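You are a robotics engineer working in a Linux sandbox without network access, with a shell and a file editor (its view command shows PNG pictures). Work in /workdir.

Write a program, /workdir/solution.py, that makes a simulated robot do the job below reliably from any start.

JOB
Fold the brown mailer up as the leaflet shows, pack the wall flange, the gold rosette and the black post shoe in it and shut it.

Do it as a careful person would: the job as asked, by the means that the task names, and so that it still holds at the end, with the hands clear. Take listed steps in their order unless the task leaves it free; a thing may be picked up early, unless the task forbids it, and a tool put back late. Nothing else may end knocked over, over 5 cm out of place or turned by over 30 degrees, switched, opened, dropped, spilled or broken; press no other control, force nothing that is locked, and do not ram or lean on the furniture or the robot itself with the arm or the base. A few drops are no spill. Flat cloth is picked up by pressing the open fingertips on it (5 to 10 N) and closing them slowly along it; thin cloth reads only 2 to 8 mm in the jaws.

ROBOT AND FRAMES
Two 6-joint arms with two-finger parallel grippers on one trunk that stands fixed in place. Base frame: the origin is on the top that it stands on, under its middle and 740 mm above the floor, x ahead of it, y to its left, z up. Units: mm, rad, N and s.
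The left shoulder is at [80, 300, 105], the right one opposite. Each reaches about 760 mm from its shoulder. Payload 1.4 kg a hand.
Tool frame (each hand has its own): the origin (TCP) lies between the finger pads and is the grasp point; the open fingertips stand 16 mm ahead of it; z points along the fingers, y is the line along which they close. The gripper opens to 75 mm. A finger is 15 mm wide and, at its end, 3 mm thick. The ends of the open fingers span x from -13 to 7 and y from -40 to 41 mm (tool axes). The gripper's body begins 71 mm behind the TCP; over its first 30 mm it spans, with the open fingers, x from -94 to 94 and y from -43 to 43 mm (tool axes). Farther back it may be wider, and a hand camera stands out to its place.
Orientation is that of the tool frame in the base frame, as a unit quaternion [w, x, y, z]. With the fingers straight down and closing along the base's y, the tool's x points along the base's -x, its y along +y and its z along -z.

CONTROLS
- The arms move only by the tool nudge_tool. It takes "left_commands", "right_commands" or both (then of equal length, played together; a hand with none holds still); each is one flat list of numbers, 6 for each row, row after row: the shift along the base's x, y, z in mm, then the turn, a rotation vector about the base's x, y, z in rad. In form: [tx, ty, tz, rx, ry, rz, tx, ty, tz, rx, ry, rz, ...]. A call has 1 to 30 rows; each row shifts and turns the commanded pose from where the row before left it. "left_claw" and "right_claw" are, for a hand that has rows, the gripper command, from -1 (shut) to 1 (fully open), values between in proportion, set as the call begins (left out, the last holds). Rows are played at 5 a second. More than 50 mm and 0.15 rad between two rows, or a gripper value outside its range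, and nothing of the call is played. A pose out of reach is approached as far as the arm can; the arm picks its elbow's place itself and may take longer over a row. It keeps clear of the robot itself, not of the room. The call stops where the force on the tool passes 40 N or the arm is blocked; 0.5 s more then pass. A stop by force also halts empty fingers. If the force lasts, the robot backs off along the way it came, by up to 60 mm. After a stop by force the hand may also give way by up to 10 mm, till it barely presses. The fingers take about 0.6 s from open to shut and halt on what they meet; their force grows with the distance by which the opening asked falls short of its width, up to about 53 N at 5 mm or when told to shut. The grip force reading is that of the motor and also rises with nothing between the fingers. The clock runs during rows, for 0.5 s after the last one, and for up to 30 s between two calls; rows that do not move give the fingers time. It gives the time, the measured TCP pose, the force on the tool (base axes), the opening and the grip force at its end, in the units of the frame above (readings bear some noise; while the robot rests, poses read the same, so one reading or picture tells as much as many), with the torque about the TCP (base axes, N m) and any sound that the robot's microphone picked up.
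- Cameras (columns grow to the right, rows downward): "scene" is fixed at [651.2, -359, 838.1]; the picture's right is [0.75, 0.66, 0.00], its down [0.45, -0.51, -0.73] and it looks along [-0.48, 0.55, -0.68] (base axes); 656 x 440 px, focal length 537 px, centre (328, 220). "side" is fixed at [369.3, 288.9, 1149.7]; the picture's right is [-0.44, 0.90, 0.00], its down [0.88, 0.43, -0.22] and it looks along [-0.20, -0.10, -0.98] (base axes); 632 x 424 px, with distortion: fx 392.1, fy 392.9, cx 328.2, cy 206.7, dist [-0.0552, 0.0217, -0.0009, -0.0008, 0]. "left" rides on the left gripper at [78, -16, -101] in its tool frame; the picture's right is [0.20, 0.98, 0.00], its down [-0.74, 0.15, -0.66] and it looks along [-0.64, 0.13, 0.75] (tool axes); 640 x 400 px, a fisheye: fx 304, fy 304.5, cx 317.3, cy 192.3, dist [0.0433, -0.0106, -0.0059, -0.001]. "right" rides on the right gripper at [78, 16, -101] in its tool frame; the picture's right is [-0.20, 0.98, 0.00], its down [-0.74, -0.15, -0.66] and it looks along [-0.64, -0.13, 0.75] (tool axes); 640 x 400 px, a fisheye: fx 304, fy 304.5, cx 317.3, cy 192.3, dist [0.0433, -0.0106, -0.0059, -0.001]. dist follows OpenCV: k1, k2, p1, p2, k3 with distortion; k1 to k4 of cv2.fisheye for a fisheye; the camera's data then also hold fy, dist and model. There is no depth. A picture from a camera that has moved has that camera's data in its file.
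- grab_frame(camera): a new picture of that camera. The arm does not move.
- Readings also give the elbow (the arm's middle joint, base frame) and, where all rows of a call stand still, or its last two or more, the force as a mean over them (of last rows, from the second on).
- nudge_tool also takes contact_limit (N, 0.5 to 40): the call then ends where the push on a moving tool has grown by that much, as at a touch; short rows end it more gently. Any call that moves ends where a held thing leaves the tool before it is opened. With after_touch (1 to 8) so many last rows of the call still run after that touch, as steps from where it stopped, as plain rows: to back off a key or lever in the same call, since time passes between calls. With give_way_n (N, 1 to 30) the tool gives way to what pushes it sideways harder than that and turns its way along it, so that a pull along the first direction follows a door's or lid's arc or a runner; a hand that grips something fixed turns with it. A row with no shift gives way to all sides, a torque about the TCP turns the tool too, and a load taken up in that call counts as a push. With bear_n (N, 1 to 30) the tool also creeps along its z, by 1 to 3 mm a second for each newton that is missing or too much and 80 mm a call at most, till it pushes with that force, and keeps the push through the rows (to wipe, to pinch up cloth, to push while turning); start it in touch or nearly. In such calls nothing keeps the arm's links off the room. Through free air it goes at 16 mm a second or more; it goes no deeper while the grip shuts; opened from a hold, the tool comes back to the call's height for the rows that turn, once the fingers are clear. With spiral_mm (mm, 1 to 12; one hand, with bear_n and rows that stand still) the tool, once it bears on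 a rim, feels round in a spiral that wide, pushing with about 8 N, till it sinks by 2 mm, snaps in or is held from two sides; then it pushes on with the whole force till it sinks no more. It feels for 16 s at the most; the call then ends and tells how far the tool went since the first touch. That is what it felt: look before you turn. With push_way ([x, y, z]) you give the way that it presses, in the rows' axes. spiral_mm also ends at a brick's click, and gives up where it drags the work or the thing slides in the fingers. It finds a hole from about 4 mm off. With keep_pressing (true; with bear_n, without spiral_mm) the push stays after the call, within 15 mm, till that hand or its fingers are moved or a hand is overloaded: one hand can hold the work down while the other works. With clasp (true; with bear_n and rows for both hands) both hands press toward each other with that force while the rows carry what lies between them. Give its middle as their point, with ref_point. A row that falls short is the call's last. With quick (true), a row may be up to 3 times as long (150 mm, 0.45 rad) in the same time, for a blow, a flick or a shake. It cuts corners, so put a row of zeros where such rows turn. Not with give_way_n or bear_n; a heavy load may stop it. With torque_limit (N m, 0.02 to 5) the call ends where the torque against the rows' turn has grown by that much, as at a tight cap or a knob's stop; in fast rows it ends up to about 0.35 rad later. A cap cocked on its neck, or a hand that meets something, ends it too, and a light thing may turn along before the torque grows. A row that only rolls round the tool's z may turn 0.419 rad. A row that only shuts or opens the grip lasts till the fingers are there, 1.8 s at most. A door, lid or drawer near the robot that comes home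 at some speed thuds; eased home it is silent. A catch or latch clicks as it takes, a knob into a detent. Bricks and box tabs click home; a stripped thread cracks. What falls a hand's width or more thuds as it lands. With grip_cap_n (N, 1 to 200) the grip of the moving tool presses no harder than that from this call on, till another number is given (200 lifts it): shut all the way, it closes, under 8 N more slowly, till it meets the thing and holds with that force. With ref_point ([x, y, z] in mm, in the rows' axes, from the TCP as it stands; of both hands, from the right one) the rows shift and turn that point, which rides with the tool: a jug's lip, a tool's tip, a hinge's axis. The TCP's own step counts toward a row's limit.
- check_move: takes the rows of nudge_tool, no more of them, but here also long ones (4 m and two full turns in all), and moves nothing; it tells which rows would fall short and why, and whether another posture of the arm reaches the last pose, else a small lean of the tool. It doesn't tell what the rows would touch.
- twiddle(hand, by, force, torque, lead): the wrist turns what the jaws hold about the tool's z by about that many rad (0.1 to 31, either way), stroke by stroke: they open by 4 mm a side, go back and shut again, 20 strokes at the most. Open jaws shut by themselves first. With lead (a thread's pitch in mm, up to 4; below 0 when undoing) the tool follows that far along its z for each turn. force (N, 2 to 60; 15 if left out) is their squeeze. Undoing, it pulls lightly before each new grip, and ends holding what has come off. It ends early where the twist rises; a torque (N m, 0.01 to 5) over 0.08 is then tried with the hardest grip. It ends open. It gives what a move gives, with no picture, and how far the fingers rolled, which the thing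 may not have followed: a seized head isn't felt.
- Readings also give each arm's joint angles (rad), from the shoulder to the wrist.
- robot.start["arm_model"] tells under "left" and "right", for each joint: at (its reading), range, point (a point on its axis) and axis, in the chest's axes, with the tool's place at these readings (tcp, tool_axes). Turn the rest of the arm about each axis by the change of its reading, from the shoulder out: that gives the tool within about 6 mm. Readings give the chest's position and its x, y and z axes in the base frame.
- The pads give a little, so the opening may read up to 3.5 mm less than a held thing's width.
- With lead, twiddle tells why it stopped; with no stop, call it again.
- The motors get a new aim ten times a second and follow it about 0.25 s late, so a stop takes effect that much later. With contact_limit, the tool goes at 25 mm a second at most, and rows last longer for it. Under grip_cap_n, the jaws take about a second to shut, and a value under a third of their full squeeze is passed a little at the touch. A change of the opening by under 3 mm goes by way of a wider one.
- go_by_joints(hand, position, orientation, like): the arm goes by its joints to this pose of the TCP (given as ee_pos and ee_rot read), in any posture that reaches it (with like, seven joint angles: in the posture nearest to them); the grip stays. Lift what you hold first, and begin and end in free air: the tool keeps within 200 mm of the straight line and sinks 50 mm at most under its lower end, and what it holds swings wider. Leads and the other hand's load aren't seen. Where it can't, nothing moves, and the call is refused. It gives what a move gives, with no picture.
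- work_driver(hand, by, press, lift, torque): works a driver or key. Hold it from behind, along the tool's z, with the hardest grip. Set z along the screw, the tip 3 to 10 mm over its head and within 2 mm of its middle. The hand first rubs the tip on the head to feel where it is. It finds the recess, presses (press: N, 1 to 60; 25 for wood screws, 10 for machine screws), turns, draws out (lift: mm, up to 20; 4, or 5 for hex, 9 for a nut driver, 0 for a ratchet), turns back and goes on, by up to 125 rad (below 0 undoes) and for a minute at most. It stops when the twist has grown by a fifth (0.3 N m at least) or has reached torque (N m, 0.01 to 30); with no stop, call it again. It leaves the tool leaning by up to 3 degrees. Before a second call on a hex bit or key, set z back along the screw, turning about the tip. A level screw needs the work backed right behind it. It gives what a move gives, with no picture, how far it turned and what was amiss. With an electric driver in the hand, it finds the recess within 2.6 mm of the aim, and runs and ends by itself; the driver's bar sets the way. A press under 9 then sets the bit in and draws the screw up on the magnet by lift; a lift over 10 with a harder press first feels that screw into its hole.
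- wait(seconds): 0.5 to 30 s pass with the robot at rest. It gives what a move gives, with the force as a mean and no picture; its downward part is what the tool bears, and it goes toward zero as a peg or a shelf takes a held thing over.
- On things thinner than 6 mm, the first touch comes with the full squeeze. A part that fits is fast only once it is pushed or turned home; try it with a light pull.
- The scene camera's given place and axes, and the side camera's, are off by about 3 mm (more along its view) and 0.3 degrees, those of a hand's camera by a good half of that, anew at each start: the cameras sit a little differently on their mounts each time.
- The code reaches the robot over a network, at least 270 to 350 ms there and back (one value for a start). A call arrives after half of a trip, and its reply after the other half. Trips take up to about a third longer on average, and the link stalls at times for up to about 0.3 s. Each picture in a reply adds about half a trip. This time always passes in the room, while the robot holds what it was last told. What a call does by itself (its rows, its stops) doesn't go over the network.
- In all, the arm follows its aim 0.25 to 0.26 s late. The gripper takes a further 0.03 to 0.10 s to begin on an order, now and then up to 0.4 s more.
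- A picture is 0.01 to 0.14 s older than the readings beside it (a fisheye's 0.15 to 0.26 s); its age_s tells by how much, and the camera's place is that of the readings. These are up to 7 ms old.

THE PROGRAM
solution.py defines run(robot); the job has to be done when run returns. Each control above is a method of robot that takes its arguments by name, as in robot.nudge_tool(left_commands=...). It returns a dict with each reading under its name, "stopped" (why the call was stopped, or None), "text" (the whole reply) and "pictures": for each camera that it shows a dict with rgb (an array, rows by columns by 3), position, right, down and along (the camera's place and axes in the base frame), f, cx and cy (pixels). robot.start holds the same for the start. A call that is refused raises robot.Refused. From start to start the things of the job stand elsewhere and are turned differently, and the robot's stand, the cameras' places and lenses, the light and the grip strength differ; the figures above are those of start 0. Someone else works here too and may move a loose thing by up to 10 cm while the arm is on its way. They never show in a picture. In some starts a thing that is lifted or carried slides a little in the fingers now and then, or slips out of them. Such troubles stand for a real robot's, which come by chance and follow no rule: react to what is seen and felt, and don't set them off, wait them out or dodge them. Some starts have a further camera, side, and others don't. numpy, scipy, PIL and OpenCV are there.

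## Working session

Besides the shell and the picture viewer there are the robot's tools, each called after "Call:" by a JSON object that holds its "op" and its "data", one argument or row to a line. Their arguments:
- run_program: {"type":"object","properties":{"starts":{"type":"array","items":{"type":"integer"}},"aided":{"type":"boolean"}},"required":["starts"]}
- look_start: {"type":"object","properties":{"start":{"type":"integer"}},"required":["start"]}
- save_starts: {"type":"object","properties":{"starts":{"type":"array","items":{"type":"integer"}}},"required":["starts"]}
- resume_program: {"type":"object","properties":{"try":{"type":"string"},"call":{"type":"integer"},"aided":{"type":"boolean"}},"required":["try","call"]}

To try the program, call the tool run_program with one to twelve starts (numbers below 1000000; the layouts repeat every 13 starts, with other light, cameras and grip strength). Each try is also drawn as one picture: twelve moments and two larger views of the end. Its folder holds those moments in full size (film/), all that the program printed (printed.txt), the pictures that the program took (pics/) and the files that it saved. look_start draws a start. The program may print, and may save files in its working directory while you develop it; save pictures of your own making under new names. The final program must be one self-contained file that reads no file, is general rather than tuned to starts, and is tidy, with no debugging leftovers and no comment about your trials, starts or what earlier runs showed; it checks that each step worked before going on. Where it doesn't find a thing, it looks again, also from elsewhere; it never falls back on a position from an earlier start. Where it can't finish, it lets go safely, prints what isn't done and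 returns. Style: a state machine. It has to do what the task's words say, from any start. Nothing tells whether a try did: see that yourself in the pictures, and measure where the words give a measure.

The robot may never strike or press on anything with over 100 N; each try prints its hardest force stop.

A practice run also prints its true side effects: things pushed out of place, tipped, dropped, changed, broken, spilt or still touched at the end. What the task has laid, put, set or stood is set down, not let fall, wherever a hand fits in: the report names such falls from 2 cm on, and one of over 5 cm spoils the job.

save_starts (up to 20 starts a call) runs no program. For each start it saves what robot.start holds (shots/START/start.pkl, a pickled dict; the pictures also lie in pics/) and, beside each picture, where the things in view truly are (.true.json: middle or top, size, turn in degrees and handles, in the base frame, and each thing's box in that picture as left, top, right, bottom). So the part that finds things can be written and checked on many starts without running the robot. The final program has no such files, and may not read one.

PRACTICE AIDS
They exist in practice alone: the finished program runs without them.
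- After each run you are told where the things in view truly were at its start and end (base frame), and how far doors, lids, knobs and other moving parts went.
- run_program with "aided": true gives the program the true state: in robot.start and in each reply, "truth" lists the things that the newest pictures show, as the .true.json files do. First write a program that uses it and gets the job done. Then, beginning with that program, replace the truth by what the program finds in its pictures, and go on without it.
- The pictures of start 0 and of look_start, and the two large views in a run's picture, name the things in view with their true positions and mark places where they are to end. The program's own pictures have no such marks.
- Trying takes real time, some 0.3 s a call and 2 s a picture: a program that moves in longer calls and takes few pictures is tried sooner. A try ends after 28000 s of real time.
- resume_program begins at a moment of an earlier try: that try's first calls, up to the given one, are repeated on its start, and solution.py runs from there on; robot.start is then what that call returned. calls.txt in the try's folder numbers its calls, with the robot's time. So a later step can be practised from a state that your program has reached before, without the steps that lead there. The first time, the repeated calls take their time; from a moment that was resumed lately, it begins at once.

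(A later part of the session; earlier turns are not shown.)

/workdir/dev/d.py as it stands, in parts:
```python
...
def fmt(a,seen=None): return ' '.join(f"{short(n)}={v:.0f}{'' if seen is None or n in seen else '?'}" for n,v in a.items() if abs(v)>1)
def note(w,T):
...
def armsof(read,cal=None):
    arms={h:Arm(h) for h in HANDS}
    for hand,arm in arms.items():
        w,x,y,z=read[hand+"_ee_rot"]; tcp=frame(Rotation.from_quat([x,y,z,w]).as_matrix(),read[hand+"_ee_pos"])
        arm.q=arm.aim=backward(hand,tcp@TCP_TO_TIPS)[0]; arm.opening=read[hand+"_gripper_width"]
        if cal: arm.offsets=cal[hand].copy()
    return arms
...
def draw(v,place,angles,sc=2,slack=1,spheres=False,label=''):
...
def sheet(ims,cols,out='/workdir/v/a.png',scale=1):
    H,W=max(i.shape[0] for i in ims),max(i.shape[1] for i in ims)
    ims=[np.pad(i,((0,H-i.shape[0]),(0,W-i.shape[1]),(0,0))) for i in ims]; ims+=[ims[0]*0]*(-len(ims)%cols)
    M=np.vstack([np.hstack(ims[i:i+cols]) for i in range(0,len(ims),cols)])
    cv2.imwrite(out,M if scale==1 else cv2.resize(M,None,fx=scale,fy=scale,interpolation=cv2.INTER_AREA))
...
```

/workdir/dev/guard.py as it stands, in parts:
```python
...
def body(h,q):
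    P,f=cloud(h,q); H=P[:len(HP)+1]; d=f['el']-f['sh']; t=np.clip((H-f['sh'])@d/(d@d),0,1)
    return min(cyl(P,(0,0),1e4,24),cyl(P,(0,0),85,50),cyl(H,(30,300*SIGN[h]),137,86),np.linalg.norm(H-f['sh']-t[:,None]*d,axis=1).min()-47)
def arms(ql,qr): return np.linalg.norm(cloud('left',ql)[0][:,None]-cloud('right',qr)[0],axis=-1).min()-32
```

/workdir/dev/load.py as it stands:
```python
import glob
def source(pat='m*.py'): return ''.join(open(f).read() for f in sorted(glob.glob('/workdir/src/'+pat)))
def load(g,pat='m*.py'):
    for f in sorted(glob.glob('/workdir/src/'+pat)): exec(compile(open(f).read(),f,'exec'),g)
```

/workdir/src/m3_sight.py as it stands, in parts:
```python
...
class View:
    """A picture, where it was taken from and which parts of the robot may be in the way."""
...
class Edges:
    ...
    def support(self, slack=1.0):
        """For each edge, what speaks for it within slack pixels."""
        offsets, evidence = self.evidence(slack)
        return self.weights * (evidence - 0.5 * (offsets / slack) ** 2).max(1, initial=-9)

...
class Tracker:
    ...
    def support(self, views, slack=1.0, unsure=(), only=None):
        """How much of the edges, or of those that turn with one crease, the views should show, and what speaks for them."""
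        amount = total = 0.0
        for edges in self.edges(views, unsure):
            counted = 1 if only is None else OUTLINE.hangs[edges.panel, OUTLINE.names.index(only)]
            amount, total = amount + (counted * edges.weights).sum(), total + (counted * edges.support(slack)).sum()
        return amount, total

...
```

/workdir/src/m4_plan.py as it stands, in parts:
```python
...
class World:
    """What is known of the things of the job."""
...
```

```bash
cd /workdir; ls -d runs/076*; cat > L <<'EOF'
#!/bin/bash
# usage: L run start [from to]  (overview, or all lines in a range of calls)
d=/workdir/runs/$(printf %03d $((10#$1)))_start$2; echo "--- $d"
if [ -n "$3" ]; then awk -v a=$3 -v b=${4:-9999} '{n=$2+0; if (n>=a && n<=b) print}' $d/log.txt | cut -c1-${W:-190}
else grep -vE '^  (\.|u .* ok|p )' $d/log.txt | cut -c1-${W:-170}; fi
EOF
./L 76 12; ./L 76 7
```

```text
runs/076_start0
runs/076_start11
runs/076_start12
runs/076_start2
runs/076_start7
--- /workdir/runs/076_start12
## 0 SURVEY t0 wall0 cpu0
  = 41 t62 survey (133,-72,-97) err 1,3,0.3 
  cal [-0.7  0.4 -0.2  0.6 -1.7  2.4] [ 1.   6.6 -0.   0.1 -0.3  0. ] [ 0.5  0.1  0.1 -1.5  1.8  3.5] [-3.8  3.9  0.9 -0.1 -0.2  0. ]
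## 41 FIND_PARTS t62 wall56 cpu4
## 46 FLAPS t72 wall62 cpu5
> 46 prise 27 right m24 LBe roll=46 [-121.   86.    3.]
  = 63 t108 look (133,-73,-97) err 1,4,-0.0  LBe=22
> 63 prise 23 right m22 RBe roll=40 [121.  86.   3.]
!! 73 Setback in folding up the front wall and the back ears: a pose is out of reach.
  = 82 t152 look (135,-71,-97) err 2,4,0.2  RBe=20 LBe=21
> 82 crease 16 left m15 LBe first=47 last=108 [-128.   86.   11.]
  = 100 t191 look (131,-68,-97) err 1,4,-0.3  RBe=21 LBe=60
> 100 slide left LBe (185,-101,-145)
  = 113 t220 look (184,-99,-145) err 2,5,-0.3  RBe=23? LBe=62
> 113 prise 27 right m24 front roll=46 [-78. -93.   3.]
  = 131 t261 look (185,-99,-146) err 2,5,0.2  front=21 RBe=20 LBe=59
> 131 prise 27 right m24 front roll=46 [-45. -90.   3.]
  = 148 t304 look (184,-97,-146) err 2,7,0.2  front=39 RBe=21 LBe=58/62!
> 148 crease 17 right m15 front first=75 last=108 [-45. -95.  23.]
!! 158 Setback in folding up the front wall and the back ears: a pose is out of reach.
  = 167 t353 look (184,-96,-146) err 1,6,-0.5  front=59 RBe=19 LBe=58
> 167 slide left front (184,-63,-146)
  = 183 t393 look (185,-65,-145) err 2,9,0.1  front=60 RBe=21? LBe=63
> 183 crease 19 right m18 front first=86 last=156 [ 45. -83.  37.]
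  = 201 t432 look (187,-69,-145) err 3,7,-0.4  front=89 RBe=19 LFe=0/-22! LBe=58
> 201 slide left LBe (115,-3,-85)
  = 215 t472 look (117,-7,-86) err 3,6,0.2  front=87 RBe=21? LFe=-2/-22! LBe=61
> 215 crease 17 right m15 RBe first=57 last=108 [131.  86.  11.]
  = 235 t514 look (118,-3,-86) err 4,6,0.0  front=89 RFe=-2/-22! RBe=61 LBe=59
> 235 crease 19 left m17 RBe first=87 last=152 [112.  86.  21.]
  = 254 t568 look (122,-0,-86) err 4,8,0.0  front=88 RFe=-4? RBe=91? LFe=-6/-22! LBe=60
> 254 crease 16 right m13 LBe first=96 last=152 [-114.   86.   20.]
  = 272 t614 look (122,-0,-87) err 4,7,0.2  front=88 RFe=-6/-22! RBe=90 LFe=-7? LBe=89
## 272 BACK_WALL t614 wall586 cpu96
> 272 raise_back_wall 15 right m14 RBe lean=44 swing=60 up=35 [95. 89. 33.]
  = 292 t659 look (125,-2,-87) err 5,6,-0.6  front=89 back=47 RFe=-8/-22! RBe=90 LFe=-7? LBe=90
## 292 STATION t659 wall629 cpu101
> 292 slide left front (225,0,-90)
  = 306 t692 look (228,-2,-89) err 5,7,0.5  front=89 back=45 RFe=-9? RBe=91? LFe=-7/-22! LBe=89
## 306 EARS t692 wall655 cpu105
> 306 fold_front_ear 13 left m11 LFe last=80 [-129.  -61.   41.] | right m25  [185.   0.   3.]
  = 331 t745 look (227,-2,-90) err 5,7,-0.6  front=89 back=44? RFe=-13/-22! RBe=89 LFe=45? LBe=89
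> 331 fold_front_ear 17 left m14 LFe last=151 [-119.  -34.   42.] | right m25  [215.   0.   3.]
  = 356 t793 look (227,-3,-90) err 5,6,0.4  front=89? back=44? RFe=-16/-22! RBe=91 LFe=88 LBe=89
> 356 prise 17 right m15 Ri roll=40 [212.   0.   3.]
STOP wall time
END 357 EARS t805 wall785 cpu122 setbacks 2
--- /workdir/runs/076_start7
## 0 SURVEY t0 wall0 cpu1
  = 41 t60 survey (114,-110,-91) err -1,3,-0.1 
  cal [ 0.6  0.  -0.3 -1.6  3.4  1.7] [-8.3 -0.5  0.3 -0.1  0.2 -0. ] [ 0.1 -0.1  0.4 -1.   1.9 -0.6] [-3.5  6.5 -1.9 -0.1 -0.3  0. ]
## 41 FIND_PARTS t60 wall49 cpu5
## 46 FLAPS t69 wall57 cpu6
> 46 prise 27 right m24 LBe roll=46 [-121.   86.    3.]
  = 63 t108 look (115,-113,-91) err -0,3,-0.5  LBe=22
> 63 prise 17 right m24 RBe roll=46 [121.  86.   3.]
  = 80 t149 look (115,-110,-91) err -0,4,-0.0  RBe=25 LBe=19/24!
> 80 crease 15 left m13 LBe first=55 last=108 [-132.   86.   11.]
  = 98 t189 look (117,-109,-91) err 1,4,-0.2  RBe=25 LBe=50/62!
> 98 crease 18 right m16 LBe first=76 last=108 [-116.   86.   18.]
!! 109 Setback in folding up the front wall and the back ears: a pose is out of reach.
  = 117 t238 look (116,-107,-92) err 0,3,0.4  RBe=25 LBe=61
> 117 slide left LBe (152,-107,-128)
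  = 131 t269 look (154,-103,-127) err 1,5,0.0  RBe=27? LBe=63
> 131 prise 27 right m24 front roll=46 [-78. -93.   3.]
  = 149 t311 look (153,-103,-127) err -0,4,-0.6  front=6? RBe=24 LBe=61
> 149 prise 27 right m24 front roll=46 [-78. -93.   3.]
  = 166 t353 look (153,-103,-127) err 0,5,-0.7  front=28 RBe=22 LBe=60
> 166 slide left LBe (171,-103,-139)
  = 180 t385 look (172,-102,-138) err 0,5,0.2  front=27 RBe=25? LBe=63
> 180 crease 16 left m14 front first=53 last=108 [-45. -98.  17.]
  = 198 t428 look (171,-99,-139) err 0,6,0.3  front=61 RBe=24? LBe=62
> 198 slide left front (189,-66,-151)
  = 212 t465 look (190,-72,-151) err 1,5,0.0  front=61 RBe=25? LBe=63
> 212 crease 16 right m18 front first=87 last=156 [ 45. -83.  37.]
  = 230 t505 look (188,-75,-151) err -2,5,-0.2  front=89 RFe=1/-21! RBe=23 LBe=59
> 230 slide right front (134,-9,-91)
  = 243 t539 look (135,-11,-93) err -1,5,-0.2  front=89 RFe=-0/-21! RBe=23 LBe=59
> 243 slide left LBe (117,-11,-93)
  = 257 t571 look (122,-12,-92) err -1,5,-0.5  front=89 RBe=24? LFe=-0/-16! LBe=63
> 257 crease 19 right m17 LBe first=89 last=152 [-111.   86.   22.]
  = 276 t622 look (125,-13,-93) err 1,4,-0.5  front=89 RFe=-3/-21! RBe=24 LBe=90
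> 276 crease 17 right m16 RBe first=50 last=108 [126.  86.  11.]
  = 293 t659 look (124,-12,-93) err 0,4,0.4  front=89 RFe=-5/-21! RBe=62 LFe=-4? LBe=89
> 293 crease 16 left m14 RBe first=98 last=152 [113.  86.  20.]
  = 312 t711 look (125,-14,-92) err 1,2,0.6  front=89 RFe=-7? RBe=91 LFe=-10/-16! LBe=88
## 312 BACK_WALL t711 wall666 cpu112
> 312 raise_back_wall 17 right m16 RBe lean=52 swing=70 up=46 [ 95. 100.  30.]
  = 335 t761 look (127,-13,-92) err -0,2,0.6  front=90 back=46 RFe=-8/-21! RBe=90 LFe=-13? LBe=88
## 335 STATION t761 wall720 cpu117
> 335 slide left front (225,0,-90)
  = 349 t793 look (222,-2,-90) err -1,4,-0.1  front=90 back=43 RFe=-7/-21! RBe=90 LFe=-13 LBe=90
## 349 EARS t793 wall750 cpu121
> 349 fold_front_ear 13 right m11 RFe last=80 [129. -61.  41.] | left m25  [-185.    0.    3.]
!! 364 Setback in folding in the front ears: the card is not between the pads.
STOP wall time
END 366 EARS t828 wall781 cpu124 setbacks 1
```

```bash
cd /workdir; export W=130; ./L 76 0 | grep -v '^  = .* look .*err [-0-9]*,[-0-9]*,[-0-9.]* XXX'; ./L 76 2; ./L 76 11
```

```text
--- /workdir/runs/076_start0
## 0 SURVEY t0 wall0 cpu0
  = 41 t58 survey (130,128,99) err -0,-2,0.4 
  cal [ 0.  -0.1  0.  -2.6 -0.8 -0.9] [-10.2  -1.1  -1.3   0.3  -0.2  -0. ] [ 0.1  0.1  0.2  0.2  0.4 -3.4] [ 5.1  1.2 -0.2  0.1 -
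## 41 FIND_PARTS t58 wall51 cpu4
## 46 FLAPS t67 wall58 cpu5
> 46 prise 27 left m24 front roll=46 [-78. -93.   3.]
  = 63 t105 look (131,128,99) err -0,-2,0.5  front=24
> 63 crease 15 left m13 front first=60 last=108 [-45. -99.  12.]
  = 80 t146 look (130,129,99) err 0,-2,-0.5  front=61
> 80 slide left front (166,-102,-153)
  = 94 t187 look (168,-109,-154) err 0,-2,-0.3  front=61
> 94 crease 21 right m18 front first=87 last=156 [-45. -83.  37.]
  = 113 t228 look (169,-110,-155) err 1,-2,0.3  front=89 RFe=-1/-21! LFe=0/-21!
> 113 prise 21 right m19 LBe roll=34 [-121.   86.    3.]
  = 130 t274 look (167,-110,-155) err 0,-2,0.3  front=89 RFe=-2/-21! LFe=-1/-21! LBe=17
> 130 slide right front (131,-11,-95)
  u 133 ri FAIL  54/132  left  0.1s
  = 146 t310 look (133,-13,-96) err -1,-1,-0.7  front=88 RFe=-3/-21! LBe=18?
> 146 prise 26 left m24 RBe roll=46 [121.  86.   3.]
  = 166 t366 look (133,-11,-95) err -1,-1,-0.3  front=84/89! RFe=-4? RBe=19 LFe=-4/-14! LBe=18
> 166 slide left front (187,-44,-143)
  = 180 t404 look (181,-44,-143) err -0,-2,0.2  front=88 RFe=-4/-21! RBe=20? LFe=-4/-14! LBe=18
> 180 slide left front (127,-11,-95)
  = 194 t444 look (131,-11,-94) err -1,-1,0.5  front=87 RFe=-4? RBe=22 LFe=-6/-14! LBe=18
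> 194 crease 17 right m15 RBe first=58 last=108 [129.  86.  11.]
  = 214 t485 look (129,-12,-95) err -2,-3,-0.5  front=84/89! RFe=-7/-21! RBe=62 LFe=-7? LBe=20?
> 214 slide right RBe (183,54,-35)
  = 227 t517 look (180,56,-36) err -2,-2,-0.6  front=89 RFe=-9/-21! RBe=62 LFe=-8/-14! LBe=19?
> 227 slide right RBe (126,23,-84)
  = 241 t552 look (130,28,-84) err -2,-3,0.2  front=86 RFe=-9/-21! RBe=63 LFe=-9? LBe=20?
> 241 crease 19 left m17 RBe first=89 last=152 [111.  86.  22.]
  = 260 t603 look (129,28,-83) err -3,-3,0.5  front=85 RFe=-15? RBe=90 LFe=-12 LBe=18
> 260 slide left RBe (129,-5,-95)
  = 273 t631 look (131,-2,-95) err -3,-3,0.4  front=87 RFe=-17? RBe=89 LFe=-12 LBe=17
> 273 crease 17 left m15 LBe first=53 last=108 [-134.   86.   11.]
  = 290 t667 look (130,-3,-95) err -4,-4,0.0  front=85 RFe=-19? RBe=88 LFe=-13 LBe=62
> 290 slide left LBe (184,-69,-143)
  = 303 t700 look (183,-66,-143) err -4,-4,0.5  front=88 RFe=-20 RBe=87? LFe=-13 LBe=62
> 303 slide left LBe (129,-0,-95)
  = 316 t730 look (130,-2,-95) err -4,-2,-0.3  front=87 RFe=-20? RBe=87 LFe=-14 LBe=63
> 316 crease 19 right m17 LBe first=89 last=152 [-111.   86.   22.]
STOP wall time
END 329 FLAPS t767 wall781 cpu137 setbacks 0
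--- /workdir/runs/076_start2
## 0 SURVEY t0 wall0 cpu0
  = 39 t57 survey (152,130,65) err 2,1,0.4 
  cal [-0.2 -0.2  0.1  1.1  1.5  2.6] [ 4.9  2.  -1.2 -0.2  0.2  0. ] [-0.2  0.1  0.3  0.  -0.2 -2.3] [ 1.6  5.6 -1.5 -0.1 -0.3 -0
## 39 FIND_PARTS t57 wall51 cpu4
## 44 FLAPS t65 wall57 cpu5
> 44 prise 22 right m20 front roll=40 [ 45. -93.   3.]
  = 63 t110 look (153,131,65) err 3,3,0.4  front=19
> 63 crease 17 right m15 front first=55 last=108 [ -78. -105.   12.]
  = 80 t148 look (148,131,66) err 3,2,-0.5  front=59
> 80 slide right front (184,131,-30)
  = 95 t186 look (187,131,-29) err 2,5,-0.4  front=59
> 95 crease 21 left m18 front first=85 last=156 [ 45. -84.  37.]
  = 113 t225 look (186,132,-30) err 3,4,0.3  front=89 RFe=-0/-19!
> 113 prise 22 left m19 RBe roll=34 [121.  86.   3.]
!! 121 Setback in folding up the front wall and the back ears: the fingertip missed the flap's edge.
  = 127 t260 look (187,132,-29) err 3,5,0.7  front=85 RFe=-1/-19!
> 127 prise 21 left m19 RBe roll=34 [121.  86.   3.]
  = 144 t301 look (187,133,-29) err 3,6,-0.1  front=86 RFe=-1/-19! RBe=16
> 144 slide right front (133,1,-89)
  = 159 t342 look (132,4,-89) err 3,6,0.5  front=86 RFe=-3/-14! RBe=17
> 159 prise 27 right m24 LBe roll=46 [-121.   86.    3.]
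  = 177 t384 look (131,1,-89) err 3,8,0.1  front=83/88! RFe=-3/-14! RBe=16 LBe=10?
> 177 crease 13 left m11 front first=97 last=156 [ 78. -65.  45.]
  = 195 t428 look (131,3,-89) err 2,10,-0.3  front=85/91! RBe=19 LFe=-4/-22! LBe=8
> 195 crease 11 right m12 front first=99 last=156 [ 78. -63.  45.]
  = 219 t478 look (133,2,-90) err 2,10,0.2  front=88 RFe=-3/-27! RBe=16 LFe=-4? LBe=9?
> 219 prise 27 right m24 LBe roll=46 [-121.   86.    3.]
  = 237 t521 look (133,2,-90) err 2,12,-0.0  front=86/91! RFe=-3/-26! RBe=15 LFe=-5? LBe=32?
> 237 crease 21 left m18 LBe first=58 last=108 [-120.   86.   11.]
  = 255 t562 look (130,5,-91) err 1,12,0.3  front=85/91! RFe=-4? RBe=18 LFe=-7/-25! LBe=62
> 255 crease 19 right m16 LBe first=88 last=152 [-112.   86.   22.]
  = 274 t614 look (132,3,-91) err 1,12,-0.1  front=86/91! RFe=-5/-26! RBe=16 LFe=-7? LBe=90
> 274 crease 17 right m15 RBe first=52 last=108 [135.  85.  11.]
  = 291 t650 look (130,2,-90) err 1,12,-0.4  front=86/91! RFe=-6/-26! RBe=61 LFe=-8? LBe=90
> 291 crease 18 left m16 RBe first=87 last=152 [112.  86.  22.]
  = 311 t702 look (131,4,-90) err -1,13,-0.2  front=86/91! RFe=-7? RBe=90 LFe=-10/-25! LBe=90
## 311 BACK_WALL t702 wall699 cpu117
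> 311 raise_back_wall 20 right m18 RBe lean=52 swing=70 up=46 [95. 99. 31.]
  = 336 t756 look (135,2,-90) err -1,13,-0.2  front=84/91! back=47 RFe=-7/-26! RBe=90 LFe=-11? LBe=90
## 336 STATION t756 wall756 cpu123
> 336 slide right front (225,0,-90)
STOP wall time
END 346 STATION t782 wall781 cpu127 setbacks 1
--- /workdir/runs/076_start11
## 0 SURVEY t0 wall0 cpu0
  = 44 t65 survey (140,76,-74) err 0,-3,0.3 
  cal [ 0.2  0.   0.6  0.4  0.3 -0.2] [ 6.8 -3.8 -2.2 -0.2 -0.4 -0. ] [ 0.3 -0.4  0.  -2.7  1.3 -1.5] [-9.6 -0.1  0.6  0.2 -0.   0
## 44 FIND_PARTS t65 wall56 cpu4
## 50 FLAPS t74 wall62 cpu5
> 50 prise 27 left m24 RBe roll=46 [121.  86.   3.]
  = 68 t116 look (139,78,-73) err 0,-3,0.6  RBe=23
> 68 prise 25 left m22 LBe roll=40 [-121.   86.    3.]
  = 85 t157 look (140,78,-73) err 1,-4,-0.5  RBe=21 LBe=22
> 85 crease 15 right m13 RBe first=57 last=108 [130.  86.  11.]
  = 103 t196 look (139,80,-74) err 2,-3,-0.6  RBe=62 LBe=22?
> 103 slide right RBe (175,113,-38)
  = 116 t225 look (179,114,-38) err 2,-3,-0.5  RBe=62 LBe=25/20!
> 116 prise 27 left m24 front roll=46 [ 78. -93.   3.]
  = 134 t266 look (179,115,-38) err 1,-3,-0.1  front=21? RBe=60 LBe=24
> 134 prise 27 left m24 front roll=46 [ 45. -90.   3.]
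!! 142 Setback in folding up the front wall and the back ears: the fingertip missed the flap's edge.
  = 151 t300 look (178,113,-38) err 1,-4,-0.1  front=32 RBe=60 LBe=23
> 151 slide right RBe (178,146,-38)
  = 165 t333 look (179,146,-39) err 3,-4,-0.5  front=33 RBe=63 LBe=23
> 165 crease 17 left m15 front first=69 last=108 [ 45. -97.  19.]
  = 183 t374 look (180,144,-38) err 1,-6,-0.4  front=60 RBe=62 LFe=0/-7! LBe=23?
> 183 slide right front (162,177,34)
  = 198 t415 look (161,182,33) err 3,-5,-0.3  front=61 RBe=61 LFe=-3/-7! LBe=22?
> 198 slide right front (198,12,70)
  = 213 t443 look (196,14,70) err 2,-4,-0.1  front=61 RBe=62? LFe=-4 LBe=21
> 213 crease 20 left m18 front first=87 last=156 [ 78. -83.  37.]
  = 231 t486 look (198,10,69) err 2,-4,-0.0  front=85 RFe=-1/-21! RBe=62 LFe=-5? LBe=21
> 231 slide left front (126,76,-63)
  = 246 t525 look (127,80,-63) err 2,-4,0.2  front=90 RFe=-1/-14! RBe=61 LFe=-5? LBe=20
> 246 slide right RBe (126,10,-87)
  = 261 t551 look (130,13,-87) err 3,-4,-0.4  front=88 RFe=-2/-14! RBe=64 LFe=-6? LBe=22?
> 261 crease 19 left m17 RBe first=90 last=152 [111.  86.  22.]
  = 282 t602 look (132,13,-88) err 3,-3,0.4  front=89 RFe=-6? RBe=91 LFe=-7/-21! LBe=19
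> 282 crease 17 left m15 LBe first=55 last=108 [-132.   86.   10.]
  = 299 t638 look (130,13,-88) err 3,-3,0.3  front=89 RFe=-9? RBe=91 LFe=-8/-21! LBe=62
> 299 crease 16 right m14 LBe first=98 last=152 [-113.   86.   20.]
  = 320 t691 look (131,13,-89) err 5,-4,0.1  front=89 RFe=-13 RBe=89 LFe=-11? LBe=91?
## 320 BACK_WALL t691 wall638 cpu95
> 320 raise_back_wall 17 left m15 LBe lean=52 swing=70 up=46 [-95. 100.  30.]
  = 345 t741 look (133,14,-89) err 4,-3,0.1  front=89 back=43 RFe=-14? RBe=91? LFe=-12/-21! LBe=90
## 345 STATION t741 wall688 cpu99
> 345 slide right front (187,14,-101)
  = 359 t771 look (180,14,-102) err 4,-3,0.3  front=90 back=41 RFe=-14 RBe=89 LFe=-12? LBe=88
## 359 EARS t771 wall717 cpu102
> 359 fold_front_ear 19 right m19 RFe last=100 [128. -65.  41.] | left m25  [-215.    0.    3.]
  = 384 t823 look (181,14,-102) err 5,-3,0.4  front=90? back=40? RFe=57? RBe=89 LFe=-18 LBe=89
> 384 fold_front_ear 18 right m15 RFe last=151 [114. -28.  41.] | left m22  [-215.    0.    3.]
STOP wall time
END 385 EARS t832 wall782 cpu110 setbacks 1
```

```bash
cd /workdir; export W=150; ./L 76 12 63 76; ./L 76 12 148 160;  ./L 76 7 98 110; ./L 76 7 349 366
```

```text
--- /workdir/runs/076_start12
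  u 63 ririscsi ok  580/733 ['LBe'] left  0.9s
  = 63 t108 look (133,-73,-97) err 1,4,-0.0  LBe=22
> 63 prise 23 right m22 RBe roll=40 [121.  86.   3.]
  . 64 travel<approach R (92,83,46.9)(154,83,47.3) u(-.01,.01,1.00) F(0,-0,-1) w62.1 g0 
  u 65 ri ok  76/112  left  0.1s
  . 67 prise<attempt R (90,86,2.6)(152,86,0.5) u(.03,-.00,1.00) F(1,-1,8) w61.9 g0 
  . 68 prise<attempt R (92,85,1.0)(154,86,-0.5) u(.03,-.00,1.00) F(2,1,24) w61.9 g0 
  . 69 prise<attempt R (92,85,1.0)(148,86,-1.1) u(.04,-.00,1.00) F(3,1,24) w55.3 g20 
  . 70 prise<attempt R (93,85,1.0)(147,86,-1.1) u(.04,-.00,1.00) F(4,1,24) w54.8 g19 
  . 71 prise<attempt R (92,86,3.0)(130,86,33.2) u(-.63,.00,.78) F(1,1,14) w48.3 g15 
  . 73 prise<attempt R (95,86,4.8)(141,87,45.6) u(-.66,-.00,.75) F(1,0,4) w61.6 g0 
!! 73 Setback in folding up the front wall and the back ears: a pose is out of reach.
  . 74 withdraw<unwind R (95,86,5.6)(142,87,46.6) u(-.66,-.00,.75) F(-0,1,0) w61.9 g0 
  . 75 withdraw<unwind R (95,85,4.9)(149,87,55.2) u(-.68,-.01,.73) F(0,0,1) w74.1 g0 
  . 76 withdraw<unwind R (122,104,37.4)(177,106,87.8) u(-.68,-.01,.73) F(-1,-1,0) w74.2 g0 
--- /workdir/runs/076_start12
  u 148 ririscsi ok  778/1129 ['front'] left  0.9s
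  = 148 t304 look (184,-97,-146) err 2,7,0.2  front=39 RBe=21 LBe=58/62!
> 148 crease 17 right m15 front first=75 last=108 [-45. -95.  23.]
  . 149 travel<approach R (-46,-123,57.8)(-46,-86,67.2) u(-.00,-.25,.97) F(2,2,-0) w38.1 g0 
  u 150 ri ok  74/178  left  0.2s
  . 152 crease<attempt R (-44,-115,19.7)(-44,-78,29.1) u(.00,-.25,.97) F(-2,-1,1) w38.1 g0 
  . 153 crease<attempt R (-44,-100,26.8)(-44,-85,30.8) u(.01,-.26,.96) F(-1,-1,4) w15.2 g9 
  . 154 crease<attempt R (-43,-63,44.2)(-43,-60,45.2) u(-.00,-.30,.96) F(-2,-1,1) w3.2 g6 
  . 155 lead<crease R (-44,-39,41.6)(-44,-36,40.7) u(-.01,.28,.96) F(-1,-1,1) w3.2 g7 
  . 157 lead<crease R (-44,-77,40.8)(-44,-75,41.9) u(-.00,-.45,.89) F(3,2,-0) w2.3 g57 
  . 158 let_go<crease R (-44,-88,35.7)(-44,-65,47.5) u(-.00,-.45,.89) F(2,0,-1) w26.2 g0 
!! 158 Setback in folding up the front wall and the back ears: a pose is out of reach.
  . 159 withdraw<unwind R (-44,-88,35.7)(-44,-65,47.5) u(-.00,-.45,.89) F(1,0,-0) w26.2 g0 
  . 160 withdraw<unwind R (-44,-93,32.8)(-44,-59,50.1) u(-.00,-.45,.89) F(-0,-1,0) w38.3 g0 
--- /workdir/runs/076_start7
  u 98 lelescsi ok  649/857 ['LBe'] left  1.2s
  = 98 t189 look (117,-109,-91) err 1,4,-0.2  RBe=25 LBe=50/62!
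> 98 crease 18 right m16 LBe first=76 last=108 [-116.   86.   18.]
  . 99 travel<park L (-586,177,147.9)(-521,214,148.8) u(.20,-.37,.91) F(1,-1,-2) w74.8 g0 
  . 100 travel<approach R (-142,78,52.6)(-112,79,60.0) u(-.23,-.26,.94) F(2,-1,0) w31.2 g0 
  u 101 ri ok  72/128  left  0.1s
  . 103 crease<attempt R (-132,86,16.6)(-102,86,24.1) u(-.23,-.26,.94) F(0,-0,-1) w31.2 g0 
  . 104 crease<attempt R (-108,86,23.0)(-106,86,23.7) u(-.27,-.26,.93) F(-1,0,2) w2.6 g19 
  . 105 crease<attempt R (-99,86,25.7)(-97,86,26.2) u(-.26,-.26,.93) F(-1,-0,0) w2.0 g58 
  . 106 lead<crease R (-86,85,24.1)(-84,85,23.5) u(.28,-.26,.92) F(-2,3,2) w2.0 g58 
  . 108 lead<crease R (-107,86,25.0)(-106,86,25.9) u(-.43,-.26,.86) F(4,-1,-1) w2.0 g58 
  . 109 let_go<crease R (-119,86,20.0)(-96,86,31.6) u(-.43,-.26,.86) F(0,-0,0) w25.9 g0 
!! 109 Setback in folding up the front wall and the back ears: a pose is out of reach.
  . 110 withdraw<unwind R (-119,86,20.0)(-96,86,31.7) u(-.44,-.26,.86) F(0,-1,-1) w25.9 g0 
--- /workdir/runs/076_start7
  u 349 lele ok  273/431  left  0.3s
  = 349 t793 look (222,-2,-90) err -1,4,-0.1  front=90 back=43 RFe=-7/-21! RBe=90 LFe=-13 LBe=90
## 349 EARS t793 wall750 cpu121
> 349 fold_front_ear 13 right m11 RFe last=80 [129. -61.  41.] | left m25  [-185.    0.    3.]
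  . 350 travel<approach L (-210,1,62.3)(-160,1,61.5) u(.01,.00,1.00) F(0,-1,0) w49.8 g0 
  u 351 le ok  81/140  left  0.1s
  . 353 press_down<fold_front_ear L (-209,3,1.1)(-160,2,1.1) u(.00,-.00,1.00) F(-0,1,8) w49.6 g0 
  . 354 press_down<fold_front_ear L (-210,3,0.7)(-160,2,0.4) u(.01,-.01,1.00) F(0,0,21) w49.6 g0 
  . 355 travel<approach R (130,-69,85.8)(133,-46,85.9) u(.14,-.02,.99) F(-1,0,1) w23.2 g0 
  u 356 ri ok  118/180  left  0.1s
  . 358 clasp<fold_front_ear R (130,-84,54.3)(133,-61,53.1) u(.13,.03,.99) F(-0,-3,15) w24.0 g1 
  . 359 pinch<clasp R (128,-64,42.1)(128,-64,42.0) u(.14,.01,.99) F(1,-1,0) w0.1 g21 
  . 360 pinch<clasp R (128,-64,42.1)(128,-64,42.0) u(.14,.01,.99) F(-0,1,0) w0.1 g21 
  . 361 pinch<clasp R (127,-63,41.3)(127,-59,41.3) u(.14,-.01,.99) F(-0,0,-0) w4.0 g0 
  . 362 pinch<clasp R (127,-61,40.9)(127,-61,40.9) u(.14,-.00,.99) F(0,-2,0) w0.0 g44 
  . 363 let_go<check_pads R (125,-75,40.7)(129,-47,40.5) u(.14,-.01,.99) F(0,-0,0) w27.8 g0 
  . 364 let_go<check_pads R (131,-75,83.5)(135,-48,83.2) u(.13,-.00,.99) F(0,0,-2) w27.8 g0 
!! 364 Setback in folding in the front ears: the card is not between the pads.
  . 365 withdraw<unwind L (-210,1,2.0)(-160,1,1.9) u(.00,-.00,1.00) F(-1,-1,0) w50.0 g0 
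  . 366 withdraw<unwind L (-217,1,1.7)(-155,1,1.2) u(.01,-.00,1.00) F(-2,-1,3) w61.7 g0 
END 366 EARS t828 wall781 cpu124 setbacks 1
```

```bash
cd /workdir; cat > dev/r1.py <<'EOF'
"""replay of a tracker update of a run"""
import sys; sys.path.insert(0,'/workdir/dev')
import os; os.environ['OMP_NUM_THREADS']='1'
cwd=os.getcwd(); os.chdir('/tmp')
import h3
from d import *
import d
os.chdir(cwd)
def jobat(run,start,n):
    D=f'/workdir/runs/{run:03d}_start{start}'; k=max(x for x in (int(os.path.basename(f)[1:-4]) for f in glob.glob(D+'/j*.pkl')) if x<=n)
    return pickle.load(open(f'{D}/j{k:03d}.pkl','rb')),D
def pic(j,D,n):
    p=pickle.load(open(f'{D}/p{n:03d}.pkl','rb'))
    for h,a in armsof(p['read']).items(): j.body.arms[h].q=a.q; j.body.arms[h].opening=a.opening
    v=View(j.eyes.cameras[p['cam']],p['pic'],j.body.arms); v.rgb=p['pic']['rgb']; v.n=n; v.truth=p['truth']; return v
def upd(run,start,n,count,s=''):
    """job as before update n, its last count views, ranges, true world"""
    j,D=jobat(run,start,n); st,cov,ranges,_=pickle.load(open(f'{D}/u{n:03d}{s}.pkl','rb')); T=j.eyes.tracker; T.state=st; T.covariance=cov
    N=[k for k in range(n+1) if os.path.exists(f'{D}/p{k:03d}.pkl')][-count:]; V=[pic(j,D,k) for k in N]; t=World(); seen=set()
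    for v in V: seen|=note(t,v.truth or [])
    return j,V,ranges,t,seen
def show(j,V,cols=2,scale=.8,angles=None,out='/workdir/v/a.png'): sheet([draw(v,j.world.place,angles or j.world.angles,label=f'{v.n} {v.camera.name}') for v in V],cols,out,scale)
EOF
cat > /tmp/a.py <<'EOF'
from r1 import *
j,V,R,t,seen=upd(76,7,98,4); T=j.eyes.tracker; print(R,fmt(j.world.angles),fmt(t.angles))
n=('back ear',-1)
T.fit(V,(12,7,4,2),[n])
for a in range(41,75,3):
    j.world.angles[n]=a; print(a,*[f'{T.support([v],3,(),n)[1]:.0f}/{T.support([v],3,(),n)[0]:.0f}' for v in V],'|',f'{T.support(V,3)[1]:.0f} {T.support(V,1.5)[1]:.0f}')
j.world.angles[n]=62
show(j,V,scale=.6)
EOF
PYTHONPATH=dev python3 /tmp/a.py; grep -h '^  u' runs/076_start2/log.txt | awk '{print $2,$3,$4,$5,$6}' | tr '\n' ';'; ./L 76 2 113 122; grep -B2 -A1 -h 'stopped' runs/076_start2/log.txt | cut -c1-220
```

```text
2 scsi ok search 329/373;5 le ok 60/100 left;8 le ok 51/82 left;11 le ok 41/68 left;14 le ok 61/102 left;17 le ok 28/50 left;20 scsi ok 351/390 left;24 ri ok 123/151 left;27 ri ok 114/146 left;30 ri ok 135/165 left;33 ri ok 104/119 left;36 ri ok 125/134 left;39 scsi ok 355/392 left;47 ri ok 44/52 left;63 ririscsi ok 493/577 ['front'];65 ri ok 55/69 left;80 ririscsi ok 542/710 ['front'];83 ri ok 57/67 left;95 riri ok 293/342 left;98 le ok 73/139 left;113 lelescsi ok 660/943 ['front'];115 le ok 64/150 left;127 lelescsi ok 663/963 ['RBe'];129 le ok 55/100 left;144 lelescsi ok 652/932 ['RBe'];147 ri ok 122/160 left;159 riri ok 328/412 left;161 ri ok 101/121 left;177 ririscsi ok 797/980 ['LBe'];180 le ok 75/126 left;195 lelescsi ok 751/1100 ['front'];198 ri ok 134/181 left;214 ririscsi ok 764/1095 ['front'];219 riscsi ok 656/864 ['front'];221 ri ok 115/137 left;237 ririscsi ok 801/1090 ['LBe'];240 le ok 79/131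 left;255 lelescsi ok 787/1132 ['LBe'];258 ri ok 117/210 left;274 ririscsi ok 896/1203 ['LBe'];276 ri ok 154/142 left;291 ririscsi ok 945/1228 ['RBe'];295 le ok 110/230 left;311 lelescsi ok 904/1331 ['RBe'];315 ri ok 112/181 left;336 ririscsi ok 791/1254 ['back'];339 ri ok 110/183 left;--- /workdir/runs/076_start2
  u 113 lelescsi ok  660/943 ['front'] left  1.0s
  = 113 t225 look (186,132,-30) err 3,4,0.3  front=89 RFe=-0/-19!
> 113 prise 22 left m19 RBe roll=34 [121.  86.   3.]
  . 114 travel<approach L (153,87,47.9)(91,87,48.1) u(.00,.01,1.00) F(2,0,1) w62.1 g0 
  u 115 le ok  64/150  left  0.1s
  . 117 prise<attempt L (154,86,-0.4)(92,86,1.8) u(.03,.00,1.00) F(1,0,4) w62.1 g0 
  . 118 prise<attempt L (151,84,-4.6)(90,84,-2.0) u(.04,.01,1.00) F(4,0,23) w61.8 g0 
  . 119 prise<attempt L (139,85,-4.2)(91,85,-1.5) u(.06,.01,1.00) F(1,-1,23) w47.9 g0 
  . 120 prise<attempt L (96,86,-2.1)(96,86,-2.1) u(.12,.01,.99) F(-1,0,24) w0.0 g45 
  . 121 prise<attempt L (150,88,29.4)(88,88,32.3) u(.05,-.01,1.00) F(1,-0,-1) w62.1 g0 
!! 121 Setback in folding up the front wall and the back ears: the fingertip missed the flap's edge.
  . 165 prise<attempt R (-146,87,-4.8)(-89,87,-2.1) u(-.05,.00,1.00) F(-3,2,23) w57.3 g21 
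  . 166 prise<attempt R (-147,87,-4.0)(-90,87,-1.4) u(-.05,.00,1.00) F(-2,2,23) w56.9 g17 
  . 167 prise<attempt R (-150,89,29.8)(-91,88,3.1) u(.42,-.00,.91) F(1,-1,0) w64.0 g0 {'stopped': 'stopped in row 6 (right hand): the force on the tool passed its limit at 40 N (the readings are from after the'}
  . 169 prise<attempt R (-133,86,49.0)(-90,87,4.3) u(.72,-.00,.69) F(-0,-0,3) w61.7 g0 Traceback (most recent call last):
  File "/tmp/a.py", line 1, in <module>
    from r1 import *
  File "/workdir/dev/r1.py", line 5, in <module>
    import h3
  File "/workdir/dev/h3.py", line 5, in <module>
    from d import *
  File "/workdir/dev/d.py", line 5, in <module>
    load(globals())
    ~~~~^^^^^^^^^^^
  File "/workdir/dev/load.py", line 4, in load
    for f in sorted(glob.glob('/workdir/src/'+pat)): exec(compile(open(f).read(),f,'exec'),g)
                                                     ~~~~^^^^^^^^^^^^^^^^^^^^^^^^^^^^^^^^^^^^
  File "/workdir/src/m0_head.py", line 14, in <module>
    import cv2
ModuleNotFoundError: No module named 'cv2'
```

View /workdir/v/a.png

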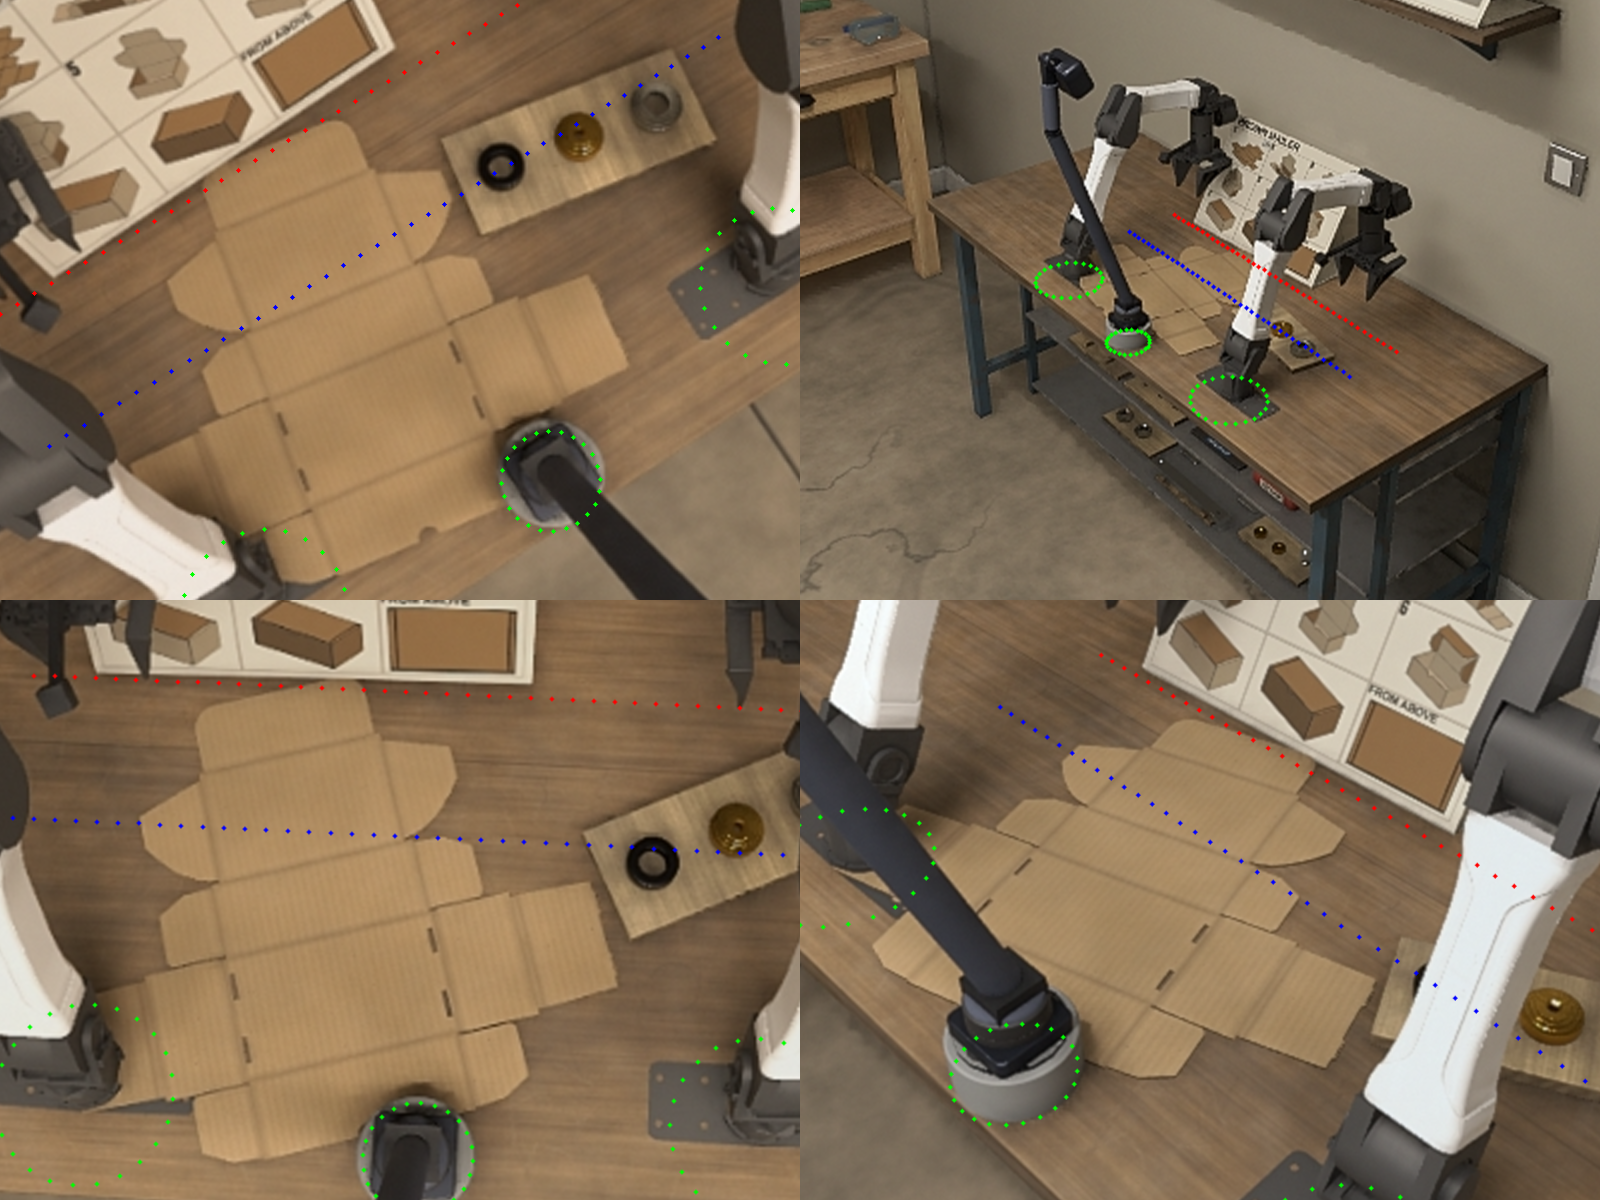

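```bash
cd /workdir; cat > R <<'EOF'
#!/bin/bash
PYTHONPATH=/workdir/dev:$PYTHONPATH OMP_NUM_THREADS=1 OPENBLAS_NUM_THREADS=1 exec python3 "$@"
EOF
chmod +x R; ./R /tmp/a.py
```

```text
Traceback (most recent call last):
  File "/tmp/a.py", line 2, in <module>
    j,V,R,t,seen=upd(76,7,98,4); T=j.eyes.tracker; print(R,fmt(j.world.angles),fmt(t.angles))
                                                   ~~~~~^^^^^^^^^^^^^^^^^^^^^^^^^^^^^^^^^^^^^
  File "/workdir/dev/h3.py", line 10, in <lambda>
    d.print=lambda *a:log('!!',S.n,*a)
                               ^
NameError: name 'S' is not defined. Did you mean: 's'?
```

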